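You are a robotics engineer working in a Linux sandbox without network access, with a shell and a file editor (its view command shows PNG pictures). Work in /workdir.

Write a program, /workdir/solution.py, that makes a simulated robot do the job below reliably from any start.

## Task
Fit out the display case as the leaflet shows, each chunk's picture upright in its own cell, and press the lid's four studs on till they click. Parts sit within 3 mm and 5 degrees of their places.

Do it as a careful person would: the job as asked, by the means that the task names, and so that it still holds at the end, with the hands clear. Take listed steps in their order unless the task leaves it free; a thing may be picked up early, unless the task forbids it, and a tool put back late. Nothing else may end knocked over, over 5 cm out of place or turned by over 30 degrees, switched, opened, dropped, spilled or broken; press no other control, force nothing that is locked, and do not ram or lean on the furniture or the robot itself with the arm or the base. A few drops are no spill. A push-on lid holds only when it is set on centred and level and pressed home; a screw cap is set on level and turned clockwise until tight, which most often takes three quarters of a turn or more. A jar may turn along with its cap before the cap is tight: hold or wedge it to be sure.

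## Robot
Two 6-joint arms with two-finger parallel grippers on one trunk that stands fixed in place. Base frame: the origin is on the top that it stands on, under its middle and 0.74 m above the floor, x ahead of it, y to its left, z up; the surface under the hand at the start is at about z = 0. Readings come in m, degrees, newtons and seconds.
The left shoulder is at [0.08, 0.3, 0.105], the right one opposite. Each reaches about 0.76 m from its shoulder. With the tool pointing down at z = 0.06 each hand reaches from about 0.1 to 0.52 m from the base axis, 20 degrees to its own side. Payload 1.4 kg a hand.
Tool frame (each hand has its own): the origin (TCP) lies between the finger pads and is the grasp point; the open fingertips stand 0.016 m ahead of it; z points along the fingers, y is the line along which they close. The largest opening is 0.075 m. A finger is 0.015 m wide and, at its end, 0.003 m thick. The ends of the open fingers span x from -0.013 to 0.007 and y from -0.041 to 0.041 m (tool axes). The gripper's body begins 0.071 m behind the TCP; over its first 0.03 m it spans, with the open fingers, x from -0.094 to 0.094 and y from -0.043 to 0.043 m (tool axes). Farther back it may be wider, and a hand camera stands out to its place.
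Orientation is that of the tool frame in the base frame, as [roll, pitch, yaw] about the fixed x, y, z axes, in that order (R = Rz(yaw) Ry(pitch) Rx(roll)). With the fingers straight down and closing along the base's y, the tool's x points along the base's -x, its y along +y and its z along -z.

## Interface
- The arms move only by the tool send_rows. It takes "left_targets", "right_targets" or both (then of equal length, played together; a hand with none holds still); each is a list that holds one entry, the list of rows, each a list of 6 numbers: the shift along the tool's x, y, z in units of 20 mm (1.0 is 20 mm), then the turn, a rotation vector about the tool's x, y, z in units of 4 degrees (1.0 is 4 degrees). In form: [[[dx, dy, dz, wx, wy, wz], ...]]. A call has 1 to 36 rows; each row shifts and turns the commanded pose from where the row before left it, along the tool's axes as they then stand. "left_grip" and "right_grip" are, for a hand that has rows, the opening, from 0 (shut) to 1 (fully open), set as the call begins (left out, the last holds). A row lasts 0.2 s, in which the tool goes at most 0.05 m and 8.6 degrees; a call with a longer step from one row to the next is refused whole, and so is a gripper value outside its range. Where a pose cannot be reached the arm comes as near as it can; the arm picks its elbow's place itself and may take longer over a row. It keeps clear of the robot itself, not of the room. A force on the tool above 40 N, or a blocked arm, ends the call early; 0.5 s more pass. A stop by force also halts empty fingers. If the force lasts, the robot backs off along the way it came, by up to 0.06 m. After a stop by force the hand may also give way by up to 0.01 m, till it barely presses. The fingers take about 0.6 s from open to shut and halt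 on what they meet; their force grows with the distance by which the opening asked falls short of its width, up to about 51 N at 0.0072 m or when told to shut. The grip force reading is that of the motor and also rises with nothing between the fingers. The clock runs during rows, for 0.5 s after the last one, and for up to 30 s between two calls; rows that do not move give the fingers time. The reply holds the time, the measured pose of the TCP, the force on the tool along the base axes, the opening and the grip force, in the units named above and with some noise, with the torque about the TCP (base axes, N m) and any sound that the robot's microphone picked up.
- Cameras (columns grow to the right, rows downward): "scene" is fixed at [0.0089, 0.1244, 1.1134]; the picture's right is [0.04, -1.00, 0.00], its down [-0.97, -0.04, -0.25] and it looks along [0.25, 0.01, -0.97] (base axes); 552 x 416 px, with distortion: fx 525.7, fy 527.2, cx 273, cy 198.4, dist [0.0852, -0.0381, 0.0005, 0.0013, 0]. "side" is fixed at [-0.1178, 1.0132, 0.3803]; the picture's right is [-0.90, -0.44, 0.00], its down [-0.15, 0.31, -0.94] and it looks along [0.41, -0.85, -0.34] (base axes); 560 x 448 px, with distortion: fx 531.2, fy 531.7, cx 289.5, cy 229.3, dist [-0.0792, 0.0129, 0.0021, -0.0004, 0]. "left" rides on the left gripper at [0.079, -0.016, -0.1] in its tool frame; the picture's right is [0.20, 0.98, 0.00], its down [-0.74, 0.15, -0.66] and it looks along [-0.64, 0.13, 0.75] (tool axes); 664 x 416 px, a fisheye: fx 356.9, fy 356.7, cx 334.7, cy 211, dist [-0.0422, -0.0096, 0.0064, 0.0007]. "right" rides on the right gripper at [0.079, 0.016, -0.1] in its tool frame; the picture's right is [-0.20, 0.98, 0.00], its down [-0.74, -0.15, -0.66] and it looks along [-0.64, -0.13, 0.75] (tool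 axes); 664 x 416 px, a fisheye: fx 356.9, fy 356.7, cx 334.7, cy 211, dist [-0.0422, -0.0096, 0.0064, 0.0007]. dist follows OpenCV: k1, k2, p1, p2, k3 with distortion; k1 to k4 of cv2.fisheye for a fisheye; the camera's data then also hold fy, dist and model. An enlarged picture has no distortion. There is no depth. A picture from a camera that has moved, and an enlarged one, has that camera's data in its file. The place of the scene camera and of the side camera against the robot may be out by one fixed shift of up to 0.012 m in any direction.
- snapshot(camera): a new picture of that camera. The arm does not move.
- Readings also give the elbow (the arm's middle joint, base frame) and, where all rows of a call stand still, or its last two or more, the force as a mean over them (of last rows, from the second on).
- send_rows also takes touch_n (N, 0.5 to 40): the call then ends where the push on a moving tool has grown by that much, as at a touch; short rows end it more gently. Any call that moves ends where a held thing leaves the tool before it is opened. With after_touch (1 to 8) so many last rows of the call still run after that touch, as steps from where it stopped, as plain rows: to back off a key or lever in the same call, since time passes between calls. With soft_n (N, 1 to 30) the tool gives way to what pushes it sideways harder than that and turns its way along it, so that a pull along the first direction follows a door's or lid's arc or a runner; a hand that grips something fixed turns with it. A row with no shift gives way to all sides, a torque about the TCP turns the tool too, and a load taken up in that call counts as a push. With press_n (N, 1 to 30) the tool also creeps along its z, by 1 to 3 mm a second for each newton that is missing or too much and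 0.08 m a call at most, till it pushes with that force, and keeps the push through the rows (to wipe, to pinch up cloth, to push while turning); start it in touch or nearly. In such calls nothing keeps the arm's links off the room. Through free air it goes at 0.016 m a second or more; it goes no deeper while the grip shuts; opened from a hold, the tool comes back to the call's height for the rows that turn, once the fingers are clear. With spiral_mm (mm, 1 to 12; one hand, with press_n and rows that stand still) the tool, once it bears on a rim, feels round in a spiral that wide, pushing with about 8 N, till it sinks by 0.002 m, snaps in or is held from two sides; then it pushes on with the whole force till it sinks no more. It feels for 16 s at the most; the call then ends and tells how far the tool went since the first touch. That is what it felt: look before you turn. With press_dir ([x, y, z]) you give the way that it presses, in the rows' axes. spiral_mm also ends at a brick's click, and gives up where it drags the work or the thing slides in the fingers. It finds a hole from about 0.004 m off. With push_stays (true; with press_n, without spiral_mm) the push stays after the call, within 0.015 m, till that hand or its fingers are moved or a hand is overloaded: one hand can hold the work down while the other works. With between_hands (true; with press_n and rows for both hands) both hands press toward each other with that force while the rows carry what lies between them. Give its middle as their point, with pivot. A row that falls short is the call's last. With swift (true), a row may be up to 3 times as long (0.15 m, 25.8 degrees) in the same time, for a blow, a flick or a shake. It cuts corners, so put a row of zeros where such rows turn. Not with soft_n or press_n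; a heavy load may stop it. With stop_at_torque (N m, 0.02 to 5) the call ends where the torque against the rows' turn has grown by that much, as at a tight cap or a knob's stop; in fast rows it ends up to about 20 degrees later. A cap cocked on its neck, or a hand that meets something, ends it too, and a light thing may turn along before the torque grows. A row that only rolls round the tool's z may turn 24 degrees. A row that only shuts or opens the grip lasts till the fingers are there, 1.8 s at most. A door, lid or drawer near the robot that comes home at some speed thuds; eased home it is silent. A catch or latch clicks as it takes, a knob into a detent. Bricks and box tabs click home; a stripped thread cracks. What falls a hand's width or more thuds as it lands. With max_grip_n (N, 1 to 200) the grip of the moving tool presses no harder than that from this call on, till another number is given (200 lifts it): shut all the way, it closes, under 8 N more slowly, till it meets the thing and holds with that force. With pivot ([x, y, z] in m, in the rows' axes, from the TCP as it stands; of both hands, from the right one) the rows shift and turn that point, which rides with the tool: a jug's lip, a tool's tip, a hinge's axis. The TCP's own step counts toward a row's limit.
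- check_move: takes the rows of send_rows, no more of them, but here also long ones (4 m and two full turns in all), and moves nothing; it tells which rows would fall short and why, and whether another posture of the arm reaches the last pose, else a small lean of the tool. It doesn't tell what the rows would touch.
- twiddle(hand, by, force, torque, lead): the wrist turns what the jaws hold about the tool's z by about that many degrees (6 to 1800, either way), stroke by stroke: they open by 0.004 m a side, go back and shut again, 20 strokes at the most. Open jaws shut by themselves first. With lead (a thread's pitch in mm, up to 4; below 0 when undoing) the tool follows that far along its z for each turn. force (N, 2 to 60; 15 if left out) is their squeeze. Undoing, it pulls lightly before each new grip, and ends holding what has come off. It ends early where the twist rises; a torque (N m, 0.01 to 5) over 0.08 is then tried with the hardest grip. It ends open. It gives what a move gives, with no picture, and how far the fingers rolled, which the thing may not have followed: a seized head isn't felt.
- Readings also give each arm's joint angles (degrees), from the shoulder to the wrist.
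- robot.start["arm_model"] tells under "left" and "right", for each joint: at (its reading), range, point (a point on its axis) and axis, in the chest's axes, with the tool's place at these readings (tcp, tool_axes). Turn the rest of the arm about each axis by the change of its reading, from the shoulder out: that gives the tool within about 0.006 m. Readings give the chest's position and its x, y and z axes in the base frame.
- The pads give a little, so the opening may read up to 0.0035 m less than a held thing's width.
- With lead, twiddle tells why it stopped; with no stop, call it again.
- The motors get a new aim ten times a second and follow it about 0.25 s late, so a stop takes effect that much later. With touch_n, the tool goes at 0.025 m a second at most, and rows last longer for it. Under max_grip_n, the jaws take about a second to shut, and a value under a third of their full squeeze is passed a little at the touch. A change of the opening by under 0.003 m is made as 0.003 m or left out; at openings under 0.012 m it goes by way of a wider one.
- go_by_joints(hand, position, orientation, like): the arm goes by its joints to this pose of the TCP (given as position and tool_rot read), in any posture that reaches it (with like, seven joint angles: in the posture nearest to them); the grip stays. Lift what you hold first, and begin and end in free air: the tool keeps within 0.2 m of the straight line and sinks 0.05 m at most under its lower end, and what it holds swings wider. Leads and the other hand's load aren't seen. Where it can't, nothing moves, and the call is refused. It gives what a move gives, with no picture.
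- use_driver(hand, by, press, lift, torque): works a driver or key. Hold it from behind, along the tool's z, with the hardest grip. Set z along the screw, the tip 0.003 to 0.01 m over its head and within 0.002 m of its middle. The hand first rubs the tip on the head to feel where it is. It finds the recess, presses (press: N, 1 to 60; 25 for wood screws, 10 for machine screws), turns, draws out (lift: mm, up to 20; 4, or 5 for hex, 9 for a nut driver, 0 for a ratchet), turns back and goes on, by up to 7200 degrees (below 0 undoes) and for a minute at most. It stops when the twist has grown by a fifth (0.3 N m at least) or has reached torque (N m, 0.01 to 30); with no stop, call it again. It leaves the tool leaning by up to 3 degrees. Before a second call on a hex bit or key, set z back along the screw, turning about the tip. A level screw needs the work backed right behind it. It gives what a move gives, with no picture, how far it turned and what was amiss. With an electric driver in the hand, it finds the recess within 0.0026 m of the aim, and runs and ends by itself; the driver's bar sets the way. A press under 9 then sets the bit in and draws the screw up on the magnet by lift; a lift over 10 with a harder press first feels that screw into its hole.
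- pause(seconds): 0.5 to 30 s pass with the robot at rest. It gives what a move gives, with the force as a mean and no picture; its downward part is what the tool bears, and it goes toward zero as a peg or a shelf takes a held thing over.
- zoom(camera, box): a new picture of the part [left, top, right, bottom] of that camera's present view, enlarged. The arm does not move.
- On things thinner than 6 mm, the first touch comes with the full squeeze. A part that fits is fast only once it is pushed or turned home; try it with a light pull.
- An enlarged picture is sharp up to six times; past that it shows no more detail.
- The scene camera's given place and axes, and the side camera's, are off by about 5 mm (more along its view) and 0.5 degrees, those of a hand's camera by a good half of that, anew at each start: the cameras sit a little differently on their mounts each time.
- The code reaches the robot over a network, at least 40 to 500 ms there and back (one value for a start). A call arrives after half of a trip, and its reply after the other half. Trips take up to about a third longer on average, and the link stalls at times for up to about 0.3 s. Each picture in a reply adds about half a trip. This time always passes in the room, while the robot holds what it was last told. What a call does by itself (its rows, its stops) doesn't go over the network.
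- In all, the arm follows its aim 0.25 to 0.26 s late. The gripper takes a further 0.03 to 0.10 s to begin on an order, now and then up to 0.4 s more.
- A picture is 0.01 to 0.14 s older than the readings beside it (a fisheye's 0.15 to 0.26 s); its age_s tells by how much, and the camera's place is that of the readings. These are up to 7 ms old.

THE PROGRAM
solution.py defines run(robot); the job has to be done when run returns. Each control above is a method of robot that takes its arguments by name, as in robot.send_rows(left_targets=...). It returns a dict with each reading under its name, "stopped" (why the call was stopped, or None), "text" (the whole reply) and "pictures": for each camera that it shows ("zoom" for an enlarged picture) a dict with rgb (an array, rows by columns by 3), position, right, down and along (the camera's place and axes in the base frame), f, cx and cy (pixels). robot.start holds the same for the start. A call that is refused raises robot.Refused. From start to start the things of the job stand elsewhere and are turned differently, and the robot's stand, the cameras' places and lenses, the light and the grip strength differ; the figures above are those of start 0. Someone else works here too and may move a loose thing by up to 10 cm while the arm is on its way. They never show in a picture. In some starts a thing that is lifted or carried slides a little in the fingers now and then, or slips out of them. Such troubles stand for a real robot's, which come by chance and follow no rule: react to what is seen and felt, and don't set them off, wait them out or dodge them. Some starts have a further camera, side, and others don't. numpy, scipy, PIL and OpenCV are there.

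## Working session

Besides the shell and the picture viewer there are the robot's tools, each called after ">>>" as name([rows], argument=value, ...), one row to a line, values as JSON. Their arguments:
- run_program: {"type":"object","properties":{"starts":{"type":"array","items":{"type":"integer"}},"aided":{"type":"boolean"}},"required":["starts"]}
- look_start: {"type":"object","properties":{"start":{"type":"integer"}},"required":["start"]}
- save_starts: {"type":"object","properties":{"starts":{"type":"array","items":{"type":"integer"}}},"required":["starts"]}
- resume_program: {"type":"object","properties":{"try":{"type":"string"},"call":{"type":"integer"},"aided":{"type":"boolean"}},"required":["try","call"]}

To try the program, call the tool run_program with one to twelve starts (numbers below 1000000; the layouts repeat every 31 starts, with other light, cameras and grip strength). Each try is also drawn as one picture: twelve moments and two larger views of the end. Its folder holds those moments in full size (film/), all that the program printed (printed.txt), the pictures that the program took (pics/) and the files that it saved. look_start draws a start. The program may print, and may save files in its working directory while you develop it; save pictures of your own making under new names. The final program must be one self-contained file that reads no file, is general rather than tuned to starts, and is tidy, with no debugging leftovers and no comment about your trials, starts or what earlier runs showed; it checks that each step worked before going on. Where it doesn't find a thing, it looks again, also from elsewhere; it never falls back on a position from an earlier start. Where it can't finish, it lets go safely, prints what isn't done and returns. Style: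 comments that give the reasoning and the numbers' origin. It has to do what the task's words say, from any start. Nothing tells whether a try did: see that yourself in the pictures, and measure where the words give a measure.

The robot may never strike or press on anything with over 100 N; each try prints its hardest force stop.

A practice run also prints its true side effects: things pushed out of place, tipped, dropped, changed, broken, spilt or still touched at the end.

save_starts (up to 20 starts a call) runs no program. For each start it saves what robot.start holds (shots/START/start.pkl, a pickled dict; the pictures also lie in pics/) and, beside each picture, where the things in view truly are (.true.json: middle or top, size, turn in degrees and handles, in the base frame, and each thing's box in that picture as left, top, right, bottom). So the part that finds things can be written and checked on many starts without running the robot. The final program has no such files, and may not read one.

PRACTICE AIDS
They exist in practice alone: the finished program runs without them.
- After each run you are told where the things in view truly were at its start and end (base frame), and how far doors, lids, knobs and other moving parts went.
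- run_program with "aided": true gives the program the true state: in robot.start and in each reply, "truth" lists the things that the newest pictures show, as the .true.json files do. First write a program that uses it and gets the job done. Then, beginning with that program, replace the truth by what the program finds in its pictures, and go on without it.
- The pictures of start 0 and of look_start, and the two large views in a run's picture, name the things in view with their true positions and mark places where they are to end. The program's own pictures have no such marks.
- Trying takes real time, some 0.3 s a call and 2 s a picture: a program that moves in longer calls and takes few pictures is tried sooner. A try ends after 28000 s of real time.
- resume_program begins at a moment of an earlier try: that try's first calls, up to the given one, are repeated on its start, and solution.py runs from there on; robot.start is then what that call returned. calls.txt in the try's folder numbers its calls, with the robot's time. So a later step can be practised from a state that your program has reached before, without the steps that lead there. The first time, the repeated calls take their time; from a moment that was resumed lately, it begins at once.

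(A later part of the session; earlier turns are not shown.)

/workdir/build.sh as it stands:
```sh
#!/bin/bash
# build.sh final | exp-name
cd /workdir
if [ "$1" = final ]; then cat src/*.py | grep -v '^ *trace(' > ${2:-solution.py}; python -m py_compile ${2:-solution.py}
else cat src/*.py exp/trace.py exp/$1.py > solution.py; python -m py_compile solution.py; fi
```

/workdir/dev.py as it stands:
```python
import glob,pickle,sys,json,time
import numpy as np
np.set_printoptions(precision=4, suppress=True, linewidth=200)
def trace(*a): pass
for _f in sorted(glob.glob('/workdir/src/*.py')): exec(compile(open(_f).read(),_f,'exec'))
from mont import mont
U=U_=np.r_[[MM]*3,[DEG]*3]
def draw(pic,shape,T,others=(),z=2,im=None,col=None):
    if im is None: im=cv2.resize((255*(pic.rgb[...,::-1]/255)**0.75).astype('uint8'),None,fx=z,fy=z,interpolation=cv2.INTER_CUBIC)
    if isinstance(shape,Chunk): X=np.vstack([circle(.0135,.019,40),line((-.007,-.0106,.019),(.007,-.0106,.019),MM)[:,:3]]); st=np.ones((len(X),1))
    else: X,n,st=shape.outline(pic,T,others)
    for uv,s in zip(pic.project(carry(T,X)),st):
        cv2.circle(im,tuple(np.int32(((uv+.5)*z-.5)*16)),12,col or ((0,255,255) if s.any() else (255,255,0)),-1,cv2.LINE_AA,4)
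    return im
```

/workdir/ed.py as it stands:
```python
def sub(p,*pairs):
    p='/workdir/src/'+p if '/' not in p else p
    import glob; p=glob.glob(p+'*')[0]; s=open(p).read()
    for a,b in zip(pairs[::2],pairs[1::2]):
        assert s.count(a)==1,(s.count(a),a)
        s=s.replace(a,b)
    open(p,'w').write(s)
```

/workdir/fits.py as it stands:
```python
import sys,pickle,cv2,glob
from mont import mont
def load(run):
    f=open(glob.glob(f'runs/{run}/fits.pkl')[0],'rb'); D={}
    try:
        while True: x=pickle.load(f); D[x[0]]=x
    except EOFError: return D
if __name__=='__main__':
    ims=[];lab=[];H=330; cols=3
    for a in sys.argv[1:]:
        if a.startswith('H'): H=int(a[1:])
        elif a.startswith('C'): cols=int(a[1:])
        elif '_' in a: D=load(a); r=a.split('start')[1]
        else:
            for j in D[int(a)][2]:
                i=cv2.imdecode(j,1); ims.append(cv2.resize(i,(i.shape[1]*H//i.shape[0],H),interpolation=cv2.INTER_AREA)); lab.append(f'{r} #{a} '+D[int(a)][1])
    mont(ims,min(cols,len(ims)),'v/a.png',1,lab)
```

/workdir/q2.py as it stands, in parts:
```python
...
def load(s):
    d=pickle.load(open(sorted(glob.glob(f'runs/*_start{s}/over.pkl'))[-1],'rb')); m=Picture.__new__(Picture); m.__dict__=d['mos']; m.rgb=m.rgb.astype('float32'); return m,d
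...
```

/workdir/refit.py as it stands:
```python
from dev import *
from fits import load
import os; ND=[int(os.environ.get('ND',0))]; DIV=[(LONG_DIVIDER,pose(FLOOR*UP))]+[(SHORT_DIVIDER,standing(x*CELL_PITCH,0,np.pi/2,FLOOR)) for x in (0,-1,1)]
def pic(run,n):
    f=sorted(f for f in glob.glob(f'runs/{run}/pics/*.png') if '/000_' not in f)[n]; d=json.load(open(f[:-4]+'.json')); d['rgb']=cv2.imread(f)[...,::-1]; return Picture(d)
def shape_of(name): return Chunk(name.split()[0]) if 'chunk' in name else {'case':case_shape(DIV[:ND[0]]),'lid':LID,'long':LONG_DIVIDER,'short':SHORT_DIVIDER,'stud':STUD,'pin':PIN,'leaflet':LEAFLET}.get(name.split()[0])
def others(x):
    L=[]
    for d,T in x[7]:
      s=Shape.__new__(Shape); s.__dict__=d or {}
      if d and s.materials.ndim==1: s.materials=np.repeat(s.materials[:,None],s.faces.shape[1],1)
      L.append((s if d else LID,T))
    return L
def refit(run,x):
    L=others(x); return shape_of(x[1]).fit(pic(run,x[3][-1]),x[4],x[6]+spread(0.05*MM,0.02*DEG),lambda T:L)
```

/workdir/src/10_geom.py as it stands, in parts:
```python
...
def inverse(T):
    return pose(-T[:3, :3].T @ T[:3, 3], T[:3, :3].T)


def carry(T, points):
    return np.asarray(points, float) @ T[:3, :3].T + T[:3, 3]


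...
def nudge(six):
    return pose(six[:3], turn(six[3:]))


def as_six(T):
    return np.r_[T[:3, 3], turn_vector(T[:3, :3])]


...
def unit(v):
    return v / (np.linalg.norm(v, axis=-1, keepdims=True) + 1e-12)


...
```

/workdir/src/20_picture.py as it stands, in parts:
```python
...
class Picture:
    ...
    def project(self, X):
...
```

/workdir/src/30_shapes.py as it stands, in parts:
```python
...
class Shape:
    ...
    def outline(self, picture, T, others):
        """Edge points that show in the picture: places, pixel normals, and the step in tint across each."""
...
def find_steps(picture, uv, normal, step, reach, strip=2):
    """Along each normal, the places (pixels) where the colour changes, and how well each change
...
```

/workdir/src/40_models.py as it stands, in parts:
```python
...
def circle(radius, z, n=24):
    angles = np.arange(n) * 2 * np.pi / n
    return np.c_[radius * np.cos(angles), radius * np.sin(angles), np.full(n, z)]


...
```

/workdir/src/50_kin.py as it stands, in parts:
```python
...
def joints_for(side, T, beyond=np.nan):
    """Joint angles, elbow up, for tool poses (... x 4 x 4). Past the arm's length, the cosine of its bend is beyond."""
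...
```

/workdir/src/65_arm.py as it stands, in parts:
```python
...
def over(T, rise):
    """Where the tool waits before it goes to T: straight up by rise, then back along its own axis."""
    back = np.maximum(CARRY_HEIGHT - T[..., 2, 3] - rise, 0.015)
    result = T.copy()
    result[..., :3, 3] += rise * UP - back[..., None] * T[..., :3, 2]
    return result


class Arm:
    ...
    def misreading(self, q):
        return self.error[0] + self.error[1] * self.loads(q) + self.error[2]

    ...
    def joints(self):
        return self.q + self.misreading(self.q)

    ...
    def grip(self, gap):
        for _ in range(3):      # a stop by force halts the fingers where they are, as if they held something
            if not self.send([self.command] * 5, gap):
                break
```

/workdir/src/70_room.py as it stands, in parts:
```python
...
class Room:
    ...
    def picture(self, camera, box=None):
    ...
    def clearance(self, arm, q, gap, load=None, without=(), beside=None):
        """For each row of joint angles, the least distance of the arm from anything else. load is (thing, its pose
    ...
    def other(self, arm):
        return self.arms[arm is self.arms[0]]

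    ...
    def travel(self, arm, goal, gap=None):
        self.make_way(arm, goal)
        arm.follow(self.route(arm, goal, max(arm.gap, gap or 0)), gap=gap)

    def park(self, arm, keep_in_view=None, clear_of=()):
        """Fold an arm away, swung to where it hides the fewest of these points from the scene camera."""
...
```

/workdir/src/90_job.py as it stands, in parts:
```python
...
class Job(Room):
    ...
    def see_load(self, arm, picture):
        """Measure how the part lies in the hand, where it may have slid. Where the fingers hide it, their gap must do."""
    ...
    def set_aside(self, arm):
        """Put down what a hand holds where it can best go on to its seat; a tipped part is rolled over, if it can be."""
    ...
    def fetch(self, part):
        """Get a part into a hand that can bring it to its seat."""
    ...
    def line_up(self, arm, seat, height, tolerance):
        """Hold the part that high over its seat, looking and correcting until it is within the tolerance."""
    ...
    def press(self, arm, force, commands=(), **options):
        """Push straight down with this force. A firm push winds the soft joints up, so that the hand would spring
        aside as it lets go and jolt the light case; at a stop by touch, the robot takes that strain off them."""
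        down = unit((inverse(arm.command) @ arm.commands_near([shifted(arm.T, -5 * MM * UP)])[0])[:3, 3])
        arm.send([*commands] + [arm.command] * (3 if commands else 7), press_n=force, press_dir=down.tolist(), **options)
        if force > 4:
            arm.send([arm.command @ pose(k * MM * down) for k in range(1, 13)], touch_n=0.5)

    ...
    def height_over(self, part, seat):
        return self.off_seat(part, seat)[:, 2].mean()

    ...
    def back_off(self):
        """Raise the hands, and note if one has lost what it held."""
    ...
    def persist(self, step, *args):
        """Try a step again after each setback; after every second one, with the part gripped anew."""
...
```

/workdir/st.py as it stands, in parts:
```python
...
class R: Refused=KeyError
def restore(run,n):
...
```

```bash
cd /workdir && export OMP_NUM_THREADS=1 PYTHONPATH=.:$PYTHONPATH && cat > l4.py <<'EOF'
from refit import *
import pickle
np.set_printoptions(precision=2,suppress=True,linewidth=200)
def meas(run):
    f=open('runs/%s/meas.pkl'%run,'rb'); M=[]
    while 1:
        try: M.append(pickle.load(f))
        except EOFError: return M
if __name__=='__main__':
  ims=[]
  for d in sorted(glob.glob('runs/043_*')+glob.glob('runs/039_*')):
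    run=d[5:]; M=[m for m in meas(run) if m['name']=='lid']; H=[k for k,m in enumerate(M) if m['held']]
    if not H: continue
    L=load(run); s=''
    for m,which in (M[H[0]-1],5),(M[H[0]],4):
        x=L[m['n']]
        try: p=pic(run,x[3][-1])
        except Exception as e: continue
        T=x[which]
        X,nm,st=LID.knob.outline(p,T,[*others(x),(LID.sheet,T)]); uv=p.project(carry(T,X)); o,w=find_steps(p,uv,nm,st,7)
        k=(w*np.exp(-o**2/30)).argmax(1); r=np.arange(len(k)); oo=o[r,k]; ok=w[r,k]>.25
        inner=np.abs(st).sum(1)==0
        g=[ok&~inner&(X[:,2]<4*MM),ok&~inner&(X[:,2]>4*MM)&(X[:,2]<22*MM),ok&~inner&(X[:,2]>22*MM)]
        eye=inverse(T)[:3,3]
        s+=' | el %2.0f '%(np.arcsin(unit(eye)[2])/DEG)+' '.join('%5.1f(%2d)'%(np.median(oo[a]) if a.any() else np.nan,a.sum()) for a in g)
        if which==4 and len(ims)<24:
            c=np.int32(p.project(carry(T,13*MM*UP))); im=np.ascontiguousarray((255*(p.rgb[...,::-1]/255)**0.75).astype('uint8'))[c[1]-45:c[1]+45,c[0]-45:c[0]+45]
            im=cv2.resize(im,None,fx=2.4,fy=2.4,interpolation=cv2.INTER_CUBIC)
            for a in uv: cv2.circle(im,tuple(np.int32(((a-c+45)*2.4+.7)*16)),10,(0,255,255),-1,cv2.LINE_AA,4)
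            ims.append(im)
    print(run[:3],run[9:].ljust(3),s)
  while len(ims)%6: ims.append(ims[0]*0)
  cv2.imwrite('v/a.png',np.vstack([np.hstack(ims[k:k+6]) for k in range(0,len(ims),6)]))
EOF
python l4.py
```

```text
039 76   | el 44  -0.8(20)  -0.0(28)  -0.7(28) | el 38   0.0(20)   1.5( 5)  -2.4(13)
039 87   | el 55  -0.5(18)   0.1(30)  -1.0(28) | el 48  -0.2(20)   0.6( 5)  -1.6(12)
039 88   | el 41  -0.6(20)  -0.2(28)  -1.2(28) | el 34   2.0(20)   1.9( 5)  -4.5(13)
039 89   | el 46  -0.8(20)   0.0(28)  -1.1(28) | el 38  -0.5(20)  -0.5( 5)  -2.0(13)
039 90   | el 32  -1.1(20)   0.0(28)  -1.0(28) | el 23  -1.6(24)  -0.1( 3)  -0.7(14)
039 91   | el 41  -0.5(20)  -0.1(28)  -1.6(28) | el 34  -2.0(20)  -0.3( 5)   0.0(13)
039 92   | el 36   0.1(20)   0.1(28)  -2.0(28) | el 29  -1.7(22)  -0.1( 3)  -0.8(13)
039 93   | el 39  -1.0(20)  -0.1(28)  -0.8(28) | el 32  -0.1(22)   0.9( 3)  -2.4(12)
039 94   | el 35  -0.6(20)   0.1(28)  -1.1(28) | el 28   1.3(24)   1.9( 3)  -3.7(13)
039 95   | el 44  -1.2(20)  -0.1(28)  -0.7(28) | el 37  -2.0(20)  -0.5( 4)  -0.6(13)
039 96   | el 36  -0.4(20)  -0.0(28)  -1.1(28) | el 28   0.7(24)   1.0( 3)  -2.9(13)
039 97   | el 43  -0.9(20)  -0.3(28)  -0.9(28) | el 37  -0.7(20)  -0.3( 5)  -2.4(14)
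043 100  | el 32  -0.1(20)   0.3(28)  -1.9(28) | el 23  -1.3(24)  -0.6( 3)  -1.0(13)
043 101  | el 65  -0.6(10)   0.0(38)  -0.4(28) | el 61   0.5(14)   1.6(13)  -2.1(13)
043 102  | el 42  -1.0(20)  -0.2(28)  -0.8(28) | el 37  -3.6(20)  -1.7( 5)   1.3(13)
043 103  | el 36  -0.9(20)  -0.0(28)  -1.0(28) | el 29  -0.5(24)   0.2( 3)  -1.8(13)
043 104  | el 45  -0.8(20)   0.1(28)  -0.6(28) | el 38  -0.9(20)  -0.0( 6)  -2.1(13)
043 105  | el 31   0.5(22)   0.6(26)  -2.2(28) | el 23   1.0(24)   0.9( 2)  -3.5(12)
043 106  | el 65  -0.5(10)  -0.0(38)  -0.4(28) | el 61  -0.8(14)   0.3(12)  -0.9(13)
043 88   | el 41  -0.9(20)  -0.2(28)  -1.1(28) | el 33   1.6(20)   1.6( 5)  -4.3(13)
043 93   | el 40  -1.1(20)  -0.1(28)  -0.7(28) | el 32   0.2(22)   0.6( 3)  -2.8(13)
043 97   | el 44  -1.0(20)  -0.3(28)  -0.8(28) | el 36  -0.4(20)   0.1( 5)  -2.5(14)
043 98   | el 45  -0.5(20)  -0.2(28)  -1.3(28) | el 38   1.5(20)   2.6( 4)  -3.0(13)
043 99   | el 41  -1.0(20)  -0.3(28)  -0.8(28) | el 34   1.0(20)   0.8( 5)  -3.9(13)
```

View /workdir/v/a.png

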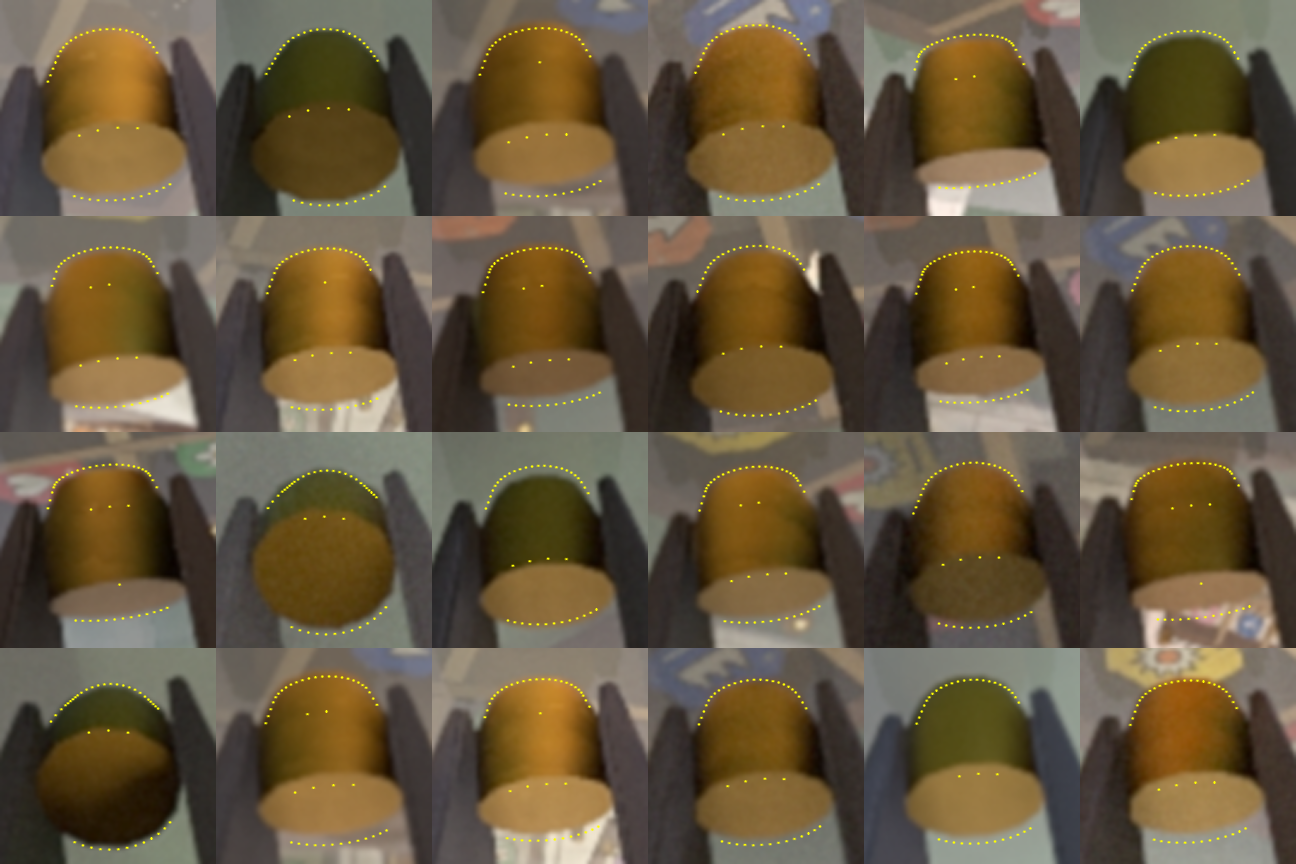

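```bash
cd /workdir && export OMP_NUM_THREADS=1 PYTHONPATH=.:$PYTHONPATH && python - <<'EOF'
import json,glob
f=sorted(glob.glob('shots/3/pics/*scene*.true.json'))[0]
d=json.load(open(f)); d=d if isinstance(d,list) else d.get('things',d)
for t in d:
    if t['name'][:4] in('clea','pres','disp'): print(t)
EOF
grep -n "LID_THICKNESS\|LID\b" src/*.py | cut -c1-170; cat > l5.py <<'EOF'
from l4 import *
from scipy.optimize import least_squares
data=[]
for d in sorted(glob.glob('runs/043_*')+glob.glob('runs/039_*')+glob.glob('runs/036_*')):
    run=d[5:]
    try: M=[m for m in meas(run) if m['name']=='lid']
    except Exception: continue
    H=[k for k,m in enumerate(M) if m['held']]
    if not H: continue
    L=load(run)
    for m in M[max(H[0]-2,0):H[0]]:
        x=L[m['n']]
        try: p=pic(run,x[3][-1])
        except Exception as e: continue
        T=x[5]; X,nm,st=LID.outline(p,T,others(x)); uv=p.project(carry(T,X)); o,w=find_steps(p,uv,nm,st,5)
        k=(w*np.exp(-o**2/12)).argmax(1); r=np.arange(len(k)); ok=(w[r,k]>.3)&(np.abs(o[r,k])<3)
        if ok.sum()>150 and ok.mean()>.85: data.append((p,T,X[ok],nm[ok],(uv+o[r,k][:,None]*nm)[ok]))
print(len(data))
def warp(X,a):
    X=X.copy(); knob=np.hypot(X[:,0],X[:,1])<.02; z=X[:,2]/MM
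    dz=np.where(knob,np.interp(z,[3,11,23],[a[0],a[1],a[2]]),np.where(z>1,a[0],0))
    dr=np.interp(z,[3,11,23],[a[3],a[4],a[4]])
    X[knob,:2]+=unit(X[knob,:2])*dr[knob,None]*MM
    X[~knob,:2]*=1+np.array([0,a[5]/75]); X[:,2]+=dz*MM
    return X
def res(p,T,X,nm,uv,a): return ((p.project(carry(T,warp(X,a)))-uv)*nm).sum(1)
a=np.zeros(6); Ts=[d[1] for d in data]
for it in range(4):
    A=np.zeros((6,6)); b=np.zeros(6); ss=[]
    for i,(p,_,X,nm,uv) in enumerate(data):
        for _ in range(2):
            T=Ts[i]; r=res(p,T,X,nm,uv,a); w=1/np.sqrt(1+(r/.7)**2)
            Jp=np.array([(res(p,T@nudge(e*1e-5),X,nm,uv,a)-r)/1e-5 for e in np.eye(6)]).T*w[:,None]
            Ts[i]=T@nudge(-np.linalg.lstsq(Jp,r*w,rcond=None)[0])
        Ja=np.array([(res(p,T,X,nm,uv,a+e*.01)-r)/.01 for e in np.eye(6)]).T*w[:,None]
        P=np.eye(len(r))-Jp@np.linalg.pinv(Jp); A+=Ja.T@P@Ja; b+=Ja.T@P@(r*w); ss.append(np.sqrt((r**2).mean()))
    print(a,np.mean(ss),np.sqrt(np.diag(np.linalg.inv(A)))); a=a-np.linalg.solve(A,b)
EOF
python l5.py
```

```text
{'name': 'display case', 'centre': [0.329, 0.183, 0.024], 'size': [0.292, 0.144, 0.047], 'yaw': 47.0, 'tilt': 0, 'foot_top_z': [0.0, 0.047], 'box': [231, 143, 353, 253]}
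{'name': 'clear lid', 'centre': [0.528, -0.166, 0.012], 'size': [0.298, 0.15, 0.023], 'yaw': -126.0, 'tilt': 0, 'foot_top_z': [0.0, 0.023], 'box': [99, 236, 228, 346]}
{'name': 'press stud', 'centre': [0.45, 0.398, 0.008], 'size': [0.016, 0.016, 0.016], 'yaw': 136.0, 'tilt': 0, 'foot_top_z': [0.0, 0.016], 'box': [374, 232, 381, 238]}
{'name': 'press stud', 'centre': [0.324, 0.685, 0.008], 'size': [0.016, 0.016, 0.016], 'yaw': -68.0, 'tilt': 0, 'foot_top_z': [0.0, 0.016], 'box': [474, 174, 483, 182]}
src/30_shapes.py:114:        if shape is LID:
src/30_shapes.py:115:            hazy = Shape.cast(LID, T, unit(X))[0] < np.linalg.norm(X, axis=1) - MM
src/40_models.py:9:DIVIDER_HEIGHT, CHUNK_HEIGHT, LID_THICKNESS = 28 * MM, 19 * MM, 3 * MM
src/40_models.py:110:        super().__init__([sheet, (box((-9, 9), (-9, 9), (3, 23)), BRASS)], [loop(rectangle(0.149, 0.075, LID_THICKNESS))])
src/40_models.py:263:LID = Lid()
src/45_find.py:146:    points, tints, shows = from_above(picture, LID_THICKNESS, 1.5 * MM, knob[:2] + np.array([[-0.19], [0.19]]))
src/45_find.py:150:    outward = np.cross(LID.edges[:, 3:], UP)
src/45_find.py:153:        at = (LID.edges[:, :3] + beyond * outward) @ about(2, -yaws) + knob - points[0, 0]
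src/80_parts.py:196:    upright = Lie(LID, (0.017, 0.024), 0.04, *grip_set([(yaw, 0) for yaw in range(0, 360, 30)], range(-10, 41, 5), 7))
src/90_job.py:26:            self.studs.append(Stud(f"stud {k}", pin, pose(LID_THICKNESS * UP)))
55
[0. 0. 0. 0. 0. 0.] 0.5159649595270859 [0.26 0.27 0.25 0.04 0.02 0.04]
[-0.05 -0.79 -0.8  -0.22 -0.07 -0.06] 0.3458182498349386 [0.25 0.26 0.24 0.03 0.01 0.04]
[-0.11 -0.94 -0.91 -0.27 -0.07 -0.07] 0.3399348866162514 [0.25 0.26 0.24 0.03 0.01 0.04]
[-0.16 -1.   -0.97 -0.29 -0.07 -0.08] 0.3393261190134509 [0.25 0.26 0.24 0.03 0.01 0.04]
```

```bash
cd /workdir && export OMP_NUM_THREADS=1 PYTHONPATH=.:$PYTHONPATH && python - <<'EOF'
from ed import sub
sub('40','19 * MM, 3 * MM','19 * MM, 4 * MM','(-75, 75), (0, 3)), SHEET','(-75, 75), (0, 4)), SHEET','[(8, 3), (10.8, 11), (10.8, 23)]','[(7.7, 4), (10.7, 11), (10.7, 23)]','(-9, 9), (3, 23))','(-9, 9), (4, 23))')
sub('90','stands 8.5 mm over its seat; slipped over it, 3.5 mm.','stands 7.5 mm over its seat; slipped over it, 2.5 mm.',
'self.line_up(arm, seat, 0.013, 0.5 * MM)','self.line_up(arm, seat, 0.012, 0.5 * MM)','seat, 0.010), free=False)','seat, 0.009), free=False)','self.height_over(stud, seat) < 6 * MM or','self.height_over(stud, seat) < 5 * MM or',
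'''        arm = self.fetch(part)
''','''        arm = self.fetch(part)
        if part is self.lid:                # its edges show well only against the bare mat
            self.see_load(arm, self.picture(arm.side))
''')
EOF
cat > l6.py <<'EOF'
from l4 import *
for d in sorted(glob.glob('runs/043_*')):
    run=d[5:]; M=[m for m in meas(run) if m['name']=='lid' and m['held']]; L=load(run)
    x=L[M[0]['n']]; f=refit(run,x); print(run,as_six(inverse(x[4])@x[5])/U,as_six(inverse(x[4])@f.T)/U,'%.2f %.2f'%(x[8],f.share))
EOF
python l6.py; cat st.py; sed -n 965,980p runs/043_start103/log.txt | cut -c1-170; python - <<'EOF'
from st import *
np.set_printoptions(precision=3,suppress=True,linewidth=200)
job=restore('043_start103',8); l,r=job.arms
print(l.joints/DEG,l.T[:3,3],r.joints/DEG,r.T[:3,3],r.load and r.load.name)
print(job.clearance(l,l.joints[None],l.gap), job.clearance(l,l.joints[None],l.gap,beside=[]),job.clearance(l,l.joints[None],l.gap,without=[job.lid]))
P=np.array([np.r_[s*DEG,FOLDED] for s in (10, 0, -15, 40, -35, 70, 100, 130)]); print(job.clearance(l,P,l.gap))
for t in job.things: print(t.name,t.known,t.T[:3,3])
EOF
```

```text
043_start100 [ 1.47 -0.16 -0.14  0.02 -0.24 -0.31] [-0.04 -0.08 -0.48 -0.48 -0.03  0.03] 0.86 0.95
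043_start101 [ 0.39  0.28 -0.05 -0.77  0.93 -0.26] [ 0.44  0.13 -0.49 -0.68  1.06 -0.09] 0.85 0.82
043_start102 [ 0.05 -1.49  1.32  0.67 -0.64  0.16] [ 0.18 -0.35  0.45  0.44 -0.61  0.08] 0.87 0.85
043_start103 [ 1.89 -1.58 -1.44  0.43 -0.1   2.27] [-0.42  0.19 -0.72  0.29  0.31  0.23] 0.84 0.98
043_start104 [-0.48  0.09  0.01 -0.29  0.12 -0.18] [-0.15  0.02 -1.   -0.23  0.15 -0.17] 0.76 0.85
043_start105 [-0.46  0.89 -0.07  0.05  0.24  0.53] [-0.51  1.06 -1.16 -0.08  0.18 -0.03] 0.60 0.71
043_start106 [ 0.09 -0.12 -0.01 -0.03  0.16  0.11] [-0.13 -0.15 -0.54 -0.24  0.28  0.13] 0.80 0.82
043_start88 [-0.07 -0.19 -0.72 -0.17  0.24 -0.1 ] [-0.35 -0.24 -1.73 -0.1   0.21 -0.08] 0.89 1.00
043_start93 [-0.57 -0.3  -0.72  0.09 -0.42  0.14] [-0.33 -0.35 -1.59  0.15 -0.35  0.15] 0.76 0.84
043_start97 [-2.34 -3.18 -2.94 -0.49  0.29 -0.99] [ 0.09 -0.08 -1.2   0.43 -0.56  0.78] 0.96 0.98
043_start98 [ 0.87  1.93  0.9  -0.08  0.25 -0.04] [ 0.94  1.81 -0.25 -0.17  0.31 -0.02] 0.84 0.93
043_start99 [-0.03  0.5  -1.5   0.21 -0.16 -0.23] [-0.41  0.51 -1.43  0.37  0.26 -0.24] 0.75 0.77
# restore(run, n) -> job at setback n
from dev import *
import dev
class R: Refused=KeyError
def restore(run,n):
    d=pickle.load(open(f'runs/{run}/state{n}.pkl','rb')); r=R(); r.start=pickle.load(open(f'runs/{run}/over.pkl','rb'))['start']
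    job=Job(r); M=job.belief.members
    for m,s in zip(M,d['S']):
        for k,v in s.items(): setattr(m,k,(None if v is None else job.belief if v==-1 else M[v]) if k in('parent','load') else v)
        if 'lie_name' in s: m.lie=getattr(m,s['lie_name']); m.shape=m.lie.shape
    job.belief.cov,job.mat,job.truth=d['cov'],d['mat'],d['truth']; job.regroup(); job.front_known=True
    return job
1474 516   send l 13 {'left_grip': 1.0} [389.7 288.3 198.9] F [1.6, 2.6, 19.2] gap 0.0742  left hand out of reach, approached as far as the arm can: row 1 (row 1: the arm
1480 517   send l 23 {'left_grip': 1.0} [389.8 289.2 200.6] F [2.6, -1.5, 9.5] gap 0.0745  left hand out of reach, approached as far as the arm can: row 1 (row 1: the arm
1483 518   send l 34 {'left_grip': 1.0} [389.8 289.2 200.6] F [2.1, -0.7, 9.8] gap 0.0745  left hand out of reach, approached as far as the arm can: row 1 (row 1: the arm
1499 519   send l 35 {'left_grip': 1.0} [320.6 287.9 178.5] F [0.95, 0.23, -0.06] gap 0.075 
1501 520   fit#381 stud 1 left 1 share 0.85 n 56 d [-2.09  2.5  -2.87  0.14  0.44  3.43] sd [ 0.65  0.6   1.5   0.37  0.26 12.39]
1501 520   fit#382 stud 2 left 1 share 0.62 n 41 d [-1.54  0.05 -3.16 -0.08  0.44 15.6 ] sd [ 0.54  0.43  1.52  0.36  0.28 13.82]
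1501 520   fit#383 stud 3 left 1 share 0.47 n 31 d [-1.61 -2.46  0.34 -0.32  0.21 -7.88] sd [ 0.56  0.22  1.37  0.28  0.34 16.04]
1501 520   fit#384 stud 4 left 1 share 0.45 n 30 d [ 3.94 -1.28  0.08 -0.06 -0.46 -7.23] sd [ 0.46  0.45  1.37  0.3   0.33 16.8 ]
1501 520 surprise 3.7122673630873253
1501 520   fit#385 case left 1 share 0.84 n 443 d [-2.15 -3.26 -2.39 -0.25  0.13 -0.25] sd [0.19 0.25 0.59 0.19 0.19 0.15]
1501 520   fit#386 case left 1 share 0.06 n 5 d [-0.15  0.7   0.    0.   -0.   -0.07] sd [5.76 3.94 0.83 0.19 0.22 1.9 ]
1501 520 SETBACK#7 the case was not where it had been @ install place slot_in see_both sight
1506 521   send r 7 {} [331.6 151.  105.5] F [1.24, 2.68, -2.12] gap 0.021 
1512 521 SETBACK#8 no room to fold the left arm @ set_aside may_go make_way park
1518 521 SETBACK#9 no room to fold the left arm @ install place bring may_go make_way park
1525 521 SETBACK#10 no room to fold the left arm @ set_aside may_go make_way park
[ 26.365  -9.302 111.006  81.592  29.057 -88.037] [0.307 0.289 0.177] [61.969 30.284 77.195 32.058  4.617  3.491] [0.317 0.16  0.105] lid
[0.016] [0.067] [0.016]
[ 0.015  0.011 -0.018  0.022 -0.015  0.014  0.005 -0.015]
case True [0.325 0.174 0.   ]
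leaflet True [0.515 0.262 0.   ]
rack True [ 0.307  0.481 -0.   ]
long divider False [0.325 0.174 0.008]
short divider 1 False [0.325 0.174 0.008]
short divider 2 False [0.326 0.242 0.007]
short divider 3 False [0.323 0.106 0.008]
red chunk True [0.358 0.275 0.007]
yellow chunk True [0.357 0.207 0.007]
blue chunk True [0.356 0.139 0.008]
pink chunk True [0.352 0.07  0.008]
green chunk True [0.295 0.276 0.007]
black chunk True [0.294 0.209 0.008]
orange chunk True [0.293 0.141 0.008]
purple chunk True [0.291 0.071 0.008]
lid True [0.323 0.168 0.079]
stud 1 True [0.475 0.384 0.   ]
stud 2 True [ 0.417  0.383 -0.   ]
stud 3 True [0.217 0.293 0.   ]
stud 4 True [ 0.259  0.384 -0.   ]
```

```bash
cd /workdir && export OMP_NUM_THREADS=1 PYTHONPATH=.:$PYTHONPATH && sed -n 965p runs/043_start103/log.txt | cut -c90-700; grep -n "arms=None\|arms or self.arms\|look_from_elsewhere(" src/*.py | cut -c1-200; python - <<'EOF'
from ed import sub
sub('70','''        if not other.load and (not folded or self.clearance(other, other.joints[None], other.gap, beside=there)[0] < 0.03):
            self.park(other, clear_of=there)
''','''        in_the_way = self.clearance(other, other.joints[None], other.gap, beside=there)[0] < 0.03
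        if not other.load and (in_the_way or not folded):
            try:
                self.park(other, clear_of=there)
            except Setback:         # it may be hemmed in until this one has left
                if in_the_way:
                    raise
''',
'def look_from_elsewhere(self, points, facing=None, arms=None):','def look_from_elsewhere(self, points, facing=None):',
'''        for arm in arms or self.arms:
            postures = LOOKOUTS[self.clearance(arm, LOOKOUTS, arm.gap, beside=[]) > 0.025]
''','''        for arm in self.arms:       # the other arm will make way only if its hand is empty
            postures = LOOKOUTS[self.clearance(arm, LOOKOUTS, arm.gap, beside=None if self.other(arm).load else []) > 0.025]
''')
sub('90','''        tip = np.array([np.clip(0.75 - 60 * R[2, 0], -4, 5), 0, 15.5]) * MM       # their lowest point
''','''        # Their lowest edge goes on the stud's middle. Leaning by over 17 degrees it would skid off, so then
        # their end faces go on the stud's rim.
        low = np.clip(-60 * R[2, 0], -4.5, 4.5)
        tip = np.array([0.5 + low, 0, 15.5] if abs(R[2, 0]) < 0.3 else [0.75 - low, 0, 17.5]) * MM
''','''        for arm in self.arms:
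            with contextlib.suppress(Setback):
                self.persist(self.park, arm)
''','''        for arm in self.arms:
            with contextlib.suppress(Setback):
                self.persist(self.park, arm)
            if arm.load:        # no spot was found for it, so it is lowered gently onto whatever is below
                for _ in range(4):
                    self.press(arm, 2, [arm.command] * 30)
                arm.grip(arm.load.lie.opening)
                arm.load = None
                self.back_off()
''')
EOF
python - <<'EOF'
from st import *
import time
np.set_printoptions(precision=3,suppress=True,linewidth=200)
job=restore('043_start103',8); l,r=job.arms
for a in job.arms:
    def fol(path,step=0,gap=None,free=True,a=a):
        print('follow',a.side,len(path),path[-1]/DEG); a.q=path[-1]-a.misreading(path[-1])
    a.follow=fol; a.allows=lambda *x:True
def pd(arm,rest):
    job.travel(arm, joints_for(arm.side, over(rest @ inverse(arm.load.local), 0.02))); print('put',rest[:3,3]); job.park(l)
job.put_down=pd
t=time.time()
try: job.set_aside(r)
except Setback as e: print(e)
print(time.time()-t)
EOF
```

```text
  left hand out of reach, approached as far as the arm can: row 1 (row 1: the arm would meet the other arm; short by 0.012 m and 3.0 degrees)
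src/70_room.py:408:    def look_from_elsewhere(self, points, facing=None, arms=None):
src/70_room.py:412:        for arm in arms or self.arms:
src/90_job.py:52:            picture, shown = self.look_from_elsewhere(unseen)
src/90_job.py:92:            picture, shown = self.look_from_elsewhere(carry(self.case.T, points), np.outer(np.sign(points[:, 1]), self.case.T[:3, 1]))
src/90_job.py:323:            picture, _ = self.look_from_elsewhere(carry(part.T, part.shape.corners))
src/90_job.py:664:            picture, shown = self.look_from_elsewhere(np.array([carry(chunk.T, CHUNK_HEIGHT * UP) for chunk in unseen]))
follow right 39 [ 21.745  -8.256 122.577  68.784 -40.331 -97.067]
put [ 0.22  -0.105  0.   ]
follow left 32 [ 10. -55. 146.  25.   0.   0.]
15.514347076416016
```

```bash
cd /workdir && sed -n 626,652p runs/043_start103/log.txt | grep -v "in hand" | sed 's/ sd .*//; s/  */ /g' | cut -c1-150; for d in runs/043_* runs/039_*; do grep -h SETBACK $d/log.txt | sed 's/.*SETBACK#[0-9]* //' | uniq; done | sed 's/\(red\|yellow\|blue\|pink\|green\|black\|orange\|purple\) //; s/stud [0-9]/stud/; s/divider [0-9]/divider/' | sort | uniq -c | sort -rn
```

```text
1027 369 line up [-0.77 0.16 2.04 -0.06 0.26 0.41] 0.8885968713607875
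1030 370 send l 7 {'press_n': 2} [302.7 120. 28. ] F [-0.14, 0.07, 1.61] gap 0.033 
1031 371 fit#234 case left 1 share 0.88 n 622 d [-0.17 -0.1 -0.46 -0.09 0.02 -0.01]
1031 371 fit#235 orange chunk left 1 share 0.81 n 2285 d [-0.04 0.4 0.35 0.9 0.07 -0.03]
1031 371 down [-1.09 1.35 0.2 0.39 0.25 0.41]
1036 372 send l 14 {} [299.1 118.5 28.1] F [1.2, -1.1, -0.2] gap 0.033 
1038 373 fit#236 case left 1 share 0.87 n 604 d [ 0.44 -0.11 0.71 0.06 -0.03 -0.07]
1038 373 fit#237 orange chunk left 1 share 0.81 n 2285 d [ 0.02 -0.11 0.21 0.53 0.08 -0.02]
1038 373 line up [-0.05 -2.01 0.44 -0.28 0.08 -0.13] 2.0510696595466142
1041 374 send l 14 {} [302. 118.5 30.2] F [0.1, -0.2, -0.3] gap 0.033 
1042 375 fit#238 case left 1 share 0.87 n 620 d [-0.33 -0.1 0.1 -0.11 -0.05 0.12]
1043 375 fit#239 orange chunk left 1 share 0.81 n 2285 d [ 0.03 -0.16 0.25 0.37 0.06 -0.01]
1043 375 line up [0.25 0.8 2.43 0.15 0. 0.04] 0.815934477727303
1045 376 send l 7 {'press_n': 2} [301.1 118.8 26.8] F [0.11, -0.14, 0.07] gap 0.033 
1046 377 fit#240 case left 1 share 0.87 n 610 d [ 0.16 -0.26 -0.32 -0.11 -0.06 -0.06]
1046 377 fit#241 orange chunk left 1 share 0.81 n 2285 d [ 0.05 -0.37 -0.08 0.08 0.12 -0. ]
1046 377 down [ 0.49 -1.04 -0.16 0.09 0.01 -0. ]
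1048 378 send l 5 {'left_grip': 0.52} [300.9 118.8 26.6] F [0.36, -0.17, 0.49] gap 0.039 
1049 379 send l 10 {} [301.6 118.9 104. ] F [-0.17, 0.35, -0.92] gap 0.039 
1050 380 fit#242 case left 1 share 0.93 n 1012 d [ 0.08 -0.19 -0.36 -0.12 -0.05 -0.12]
1050 380 fit#243 orange chunk left 1 share 0.83 n 2285 d [ 0.3 -1.59 0.14 -0.05 -0.02 0.07]
1050 380 LEFT orange chunk [ 0.8 -2.3 -0. 0. -0. 0. ] max 2.3 TRUE [ 0.8 -2.2 10.5] yaw 1 tilt 0
     16 no room to fold the left arm @ set_aside may_go make_way park
     13 the chunk does not sit in its place @ install place check_seated
      8 the chunk was not where it had been @ install place fetch take sight_part sight expect
      8 no room to fold the left arm @ park
      7 no room to fold the left arm @ install place bring may_go make_way park
      6 the left arm was held up @ install place fetch take withdraw move follow
      3 the stud did not click @ install press_home
      3 the right arm was held up @ install place fetch take withdraw move follow
      3 the chunk was not where it had been @ install place fetch take sight_part sight
      1 the stud was not found @ install place fetch find_again
      1 the stud did not go over its pin @ install place click_on
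      1 the right arm was held up @ install place bring travel follow
      1 the long divider did not go down into its seat @ install place slot_in
      1 the lid did not go down into its seat @ install place slot_in
      1 the left arm was held up @ set_aside put_down travel follow
      1 the chunk did not come down on its place @ install place set_in
      1 the case was not where it had been @ install place slot_in see_both sight
      1 the case was not where it had been @ install place check_seated sight
      1 the case was not where it had been @ install place bring see_both sight
```

```bash
cd /workdir && for d in runs/043_* runs/039_*; do grep -h -B3 "held up" $d/log.txt | grep "send\|SETBACK" | sed "s|^|$(basename $d) |; s/  */ /g" | grep -v "_grip\|SETBACK" | cut -c1-330; done | head -20
```

```text
043_start100 1010 340 send r 10 {} [ 566.3 -168.8 75.4] F [-0.3, 0.0, -0.8] gap 0.0 stopped in row 6 (right hand): the held thing left the tool; the commanded pose is now the measured one stopped in row 6 (right hand): the held thing left the tool; the commanded pose is now the measured one
043_start101 167 30 send l 10 {} [336.5 548.5 92.9] F [-0.4, -0.1, -1.4] gap 0.0 stopped in row 7 (left hand): the held thing left the tool; the commanded pose is now the measured one stopped in row 7 (left hand): the held thing left the tool; the commanded pose is now the measured one
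043_start103 169 33 send l 10 {} [327.2 501.8 82.5] F [0.3, 1.3, -2.0] gap 0.0 stopped in row 6 (left hand): the held thing left the tool; the commanded pose is now the measured one stopped in row 6 (left hand): the held thing left the tool; the commanded pose is now the measured one
043_start103 196 46 send l 9 {} [320.7 461.6 97.4] F [0.6, -0.3, -1.0] gap 0.0 stopped in row 6 (left hand): the held thing left the tool; the commanded pose is now the measured one stopped in row 6 (left hand): the held thing left the tool; the commanded pose is now the measured one
043_start98 477 139 send l 11 {} [233.5 -61. 90.2] F [-0.7, 1.6, -0.8] gap 0.0 stopped in row 7 (left hand): the held thing left the tool; the commanded pose is now the measured one stopped in row 7 (left hand): the held thing left the tool; the commanded pose is now the measured one
039_start76 570 140 send l 10 {} [ 119.9 -159.4 83.3] F [0.1, -2.3, -0.9] gap 0.0 stopped in row 6 (left hand): the held thing left the tool; the commanded pose is now the measured one stopped in row 6 (left hand): the held thing left the tool; the commanded pose is now the measured one
039_start76 1265 422 send l 11 {} [456.7 449.4 82.8] F [0.1, 0.1, -0.3] gap 0.0 stopped in row 7 (left hand): the held thing left the tool; the commanded pose is now the measured one stopped in row 7 (left hand): the held thing left the tool; the commanded pose is now the measured one
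039_start87 145 31 send l 10 {} [266.3 548.9 77.3] F [-0.3, -0.7, -0.7] gap 0.0 stopped in row 6 (left hand): the held thing left the tool; the commanded pose is now the measured one stopped in row 6 (left hand): the held thing left the tool; the commanded pose is now the measured one
039_start87 1326 500 send l 26 {} [211.9 151.8 92.5] F [-0.1, 0.1, -0.4] gap 0.0 stopped in row 12 (left hand): the held thing left the tool; the commanded pose is now the measured one stopped in row 12 (left hand): the held thing left the tool; the commanded pose is now the measured one
039_start91 1202 428 send r 10 {} [538.3 -88.4 74.7] F [1.4, 0.3, -0.6] gap 0.0 stopped in row 6 (right hand): the held thing left the tool; the commanded pose is now the measured one stopped in row 6 (right hand): the held thing left the tool; the commanded pose is now the measured one
039_start91 1255 457 send l 10 {} [256. -72.9 92.8] F [-0.2, -0.1, -0.9] gap 0.0 stopped in row 7 (left hand): the held thing left the tool; the commanded pose is now the measured one stopped in row 7 (left hand): the held thing left the tool; the commanded pose is now the measured one
039_start95 235 65 send r 10 {} [194.7 7.3 106.5] F [-0.23, 0.59, -0.84] gap 0.0 stopped in row 10 (right hand): the held thing left the tool; the commanded pose is now the measured one stopped in row 10 (right hand): the held thing left the tool; the commanded pose is now the measured one
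039_start95 297 93 send l 8 {} [265.1 -19.4 199.2] F [-0.11, -0.42, -1.02] gap 0.044 
039_start95 303 94 send l 18 {} [308.2 343. 175.6] F [0.3, 0.36, 0.94] gap 0.044 
039_start95 312 95 send r 36 {} [ 350.2 -186.5 224.8] F [-1.7, -0.4, -2.3] gap 0.0 stopped in row 29 (right hand): the held thing left the tool; the commanded pose is now the measured one heard: thud, thud stopped in row 29 (right hand): the held thing left the tool; the commanded pose is now the measured one
```

```bash
cd /workdir && export OMP_NUM_THREADS=1 PYTHONPATH=.:$PYTHONPATH && ./build.sh e5
```

```text
(no output)
```

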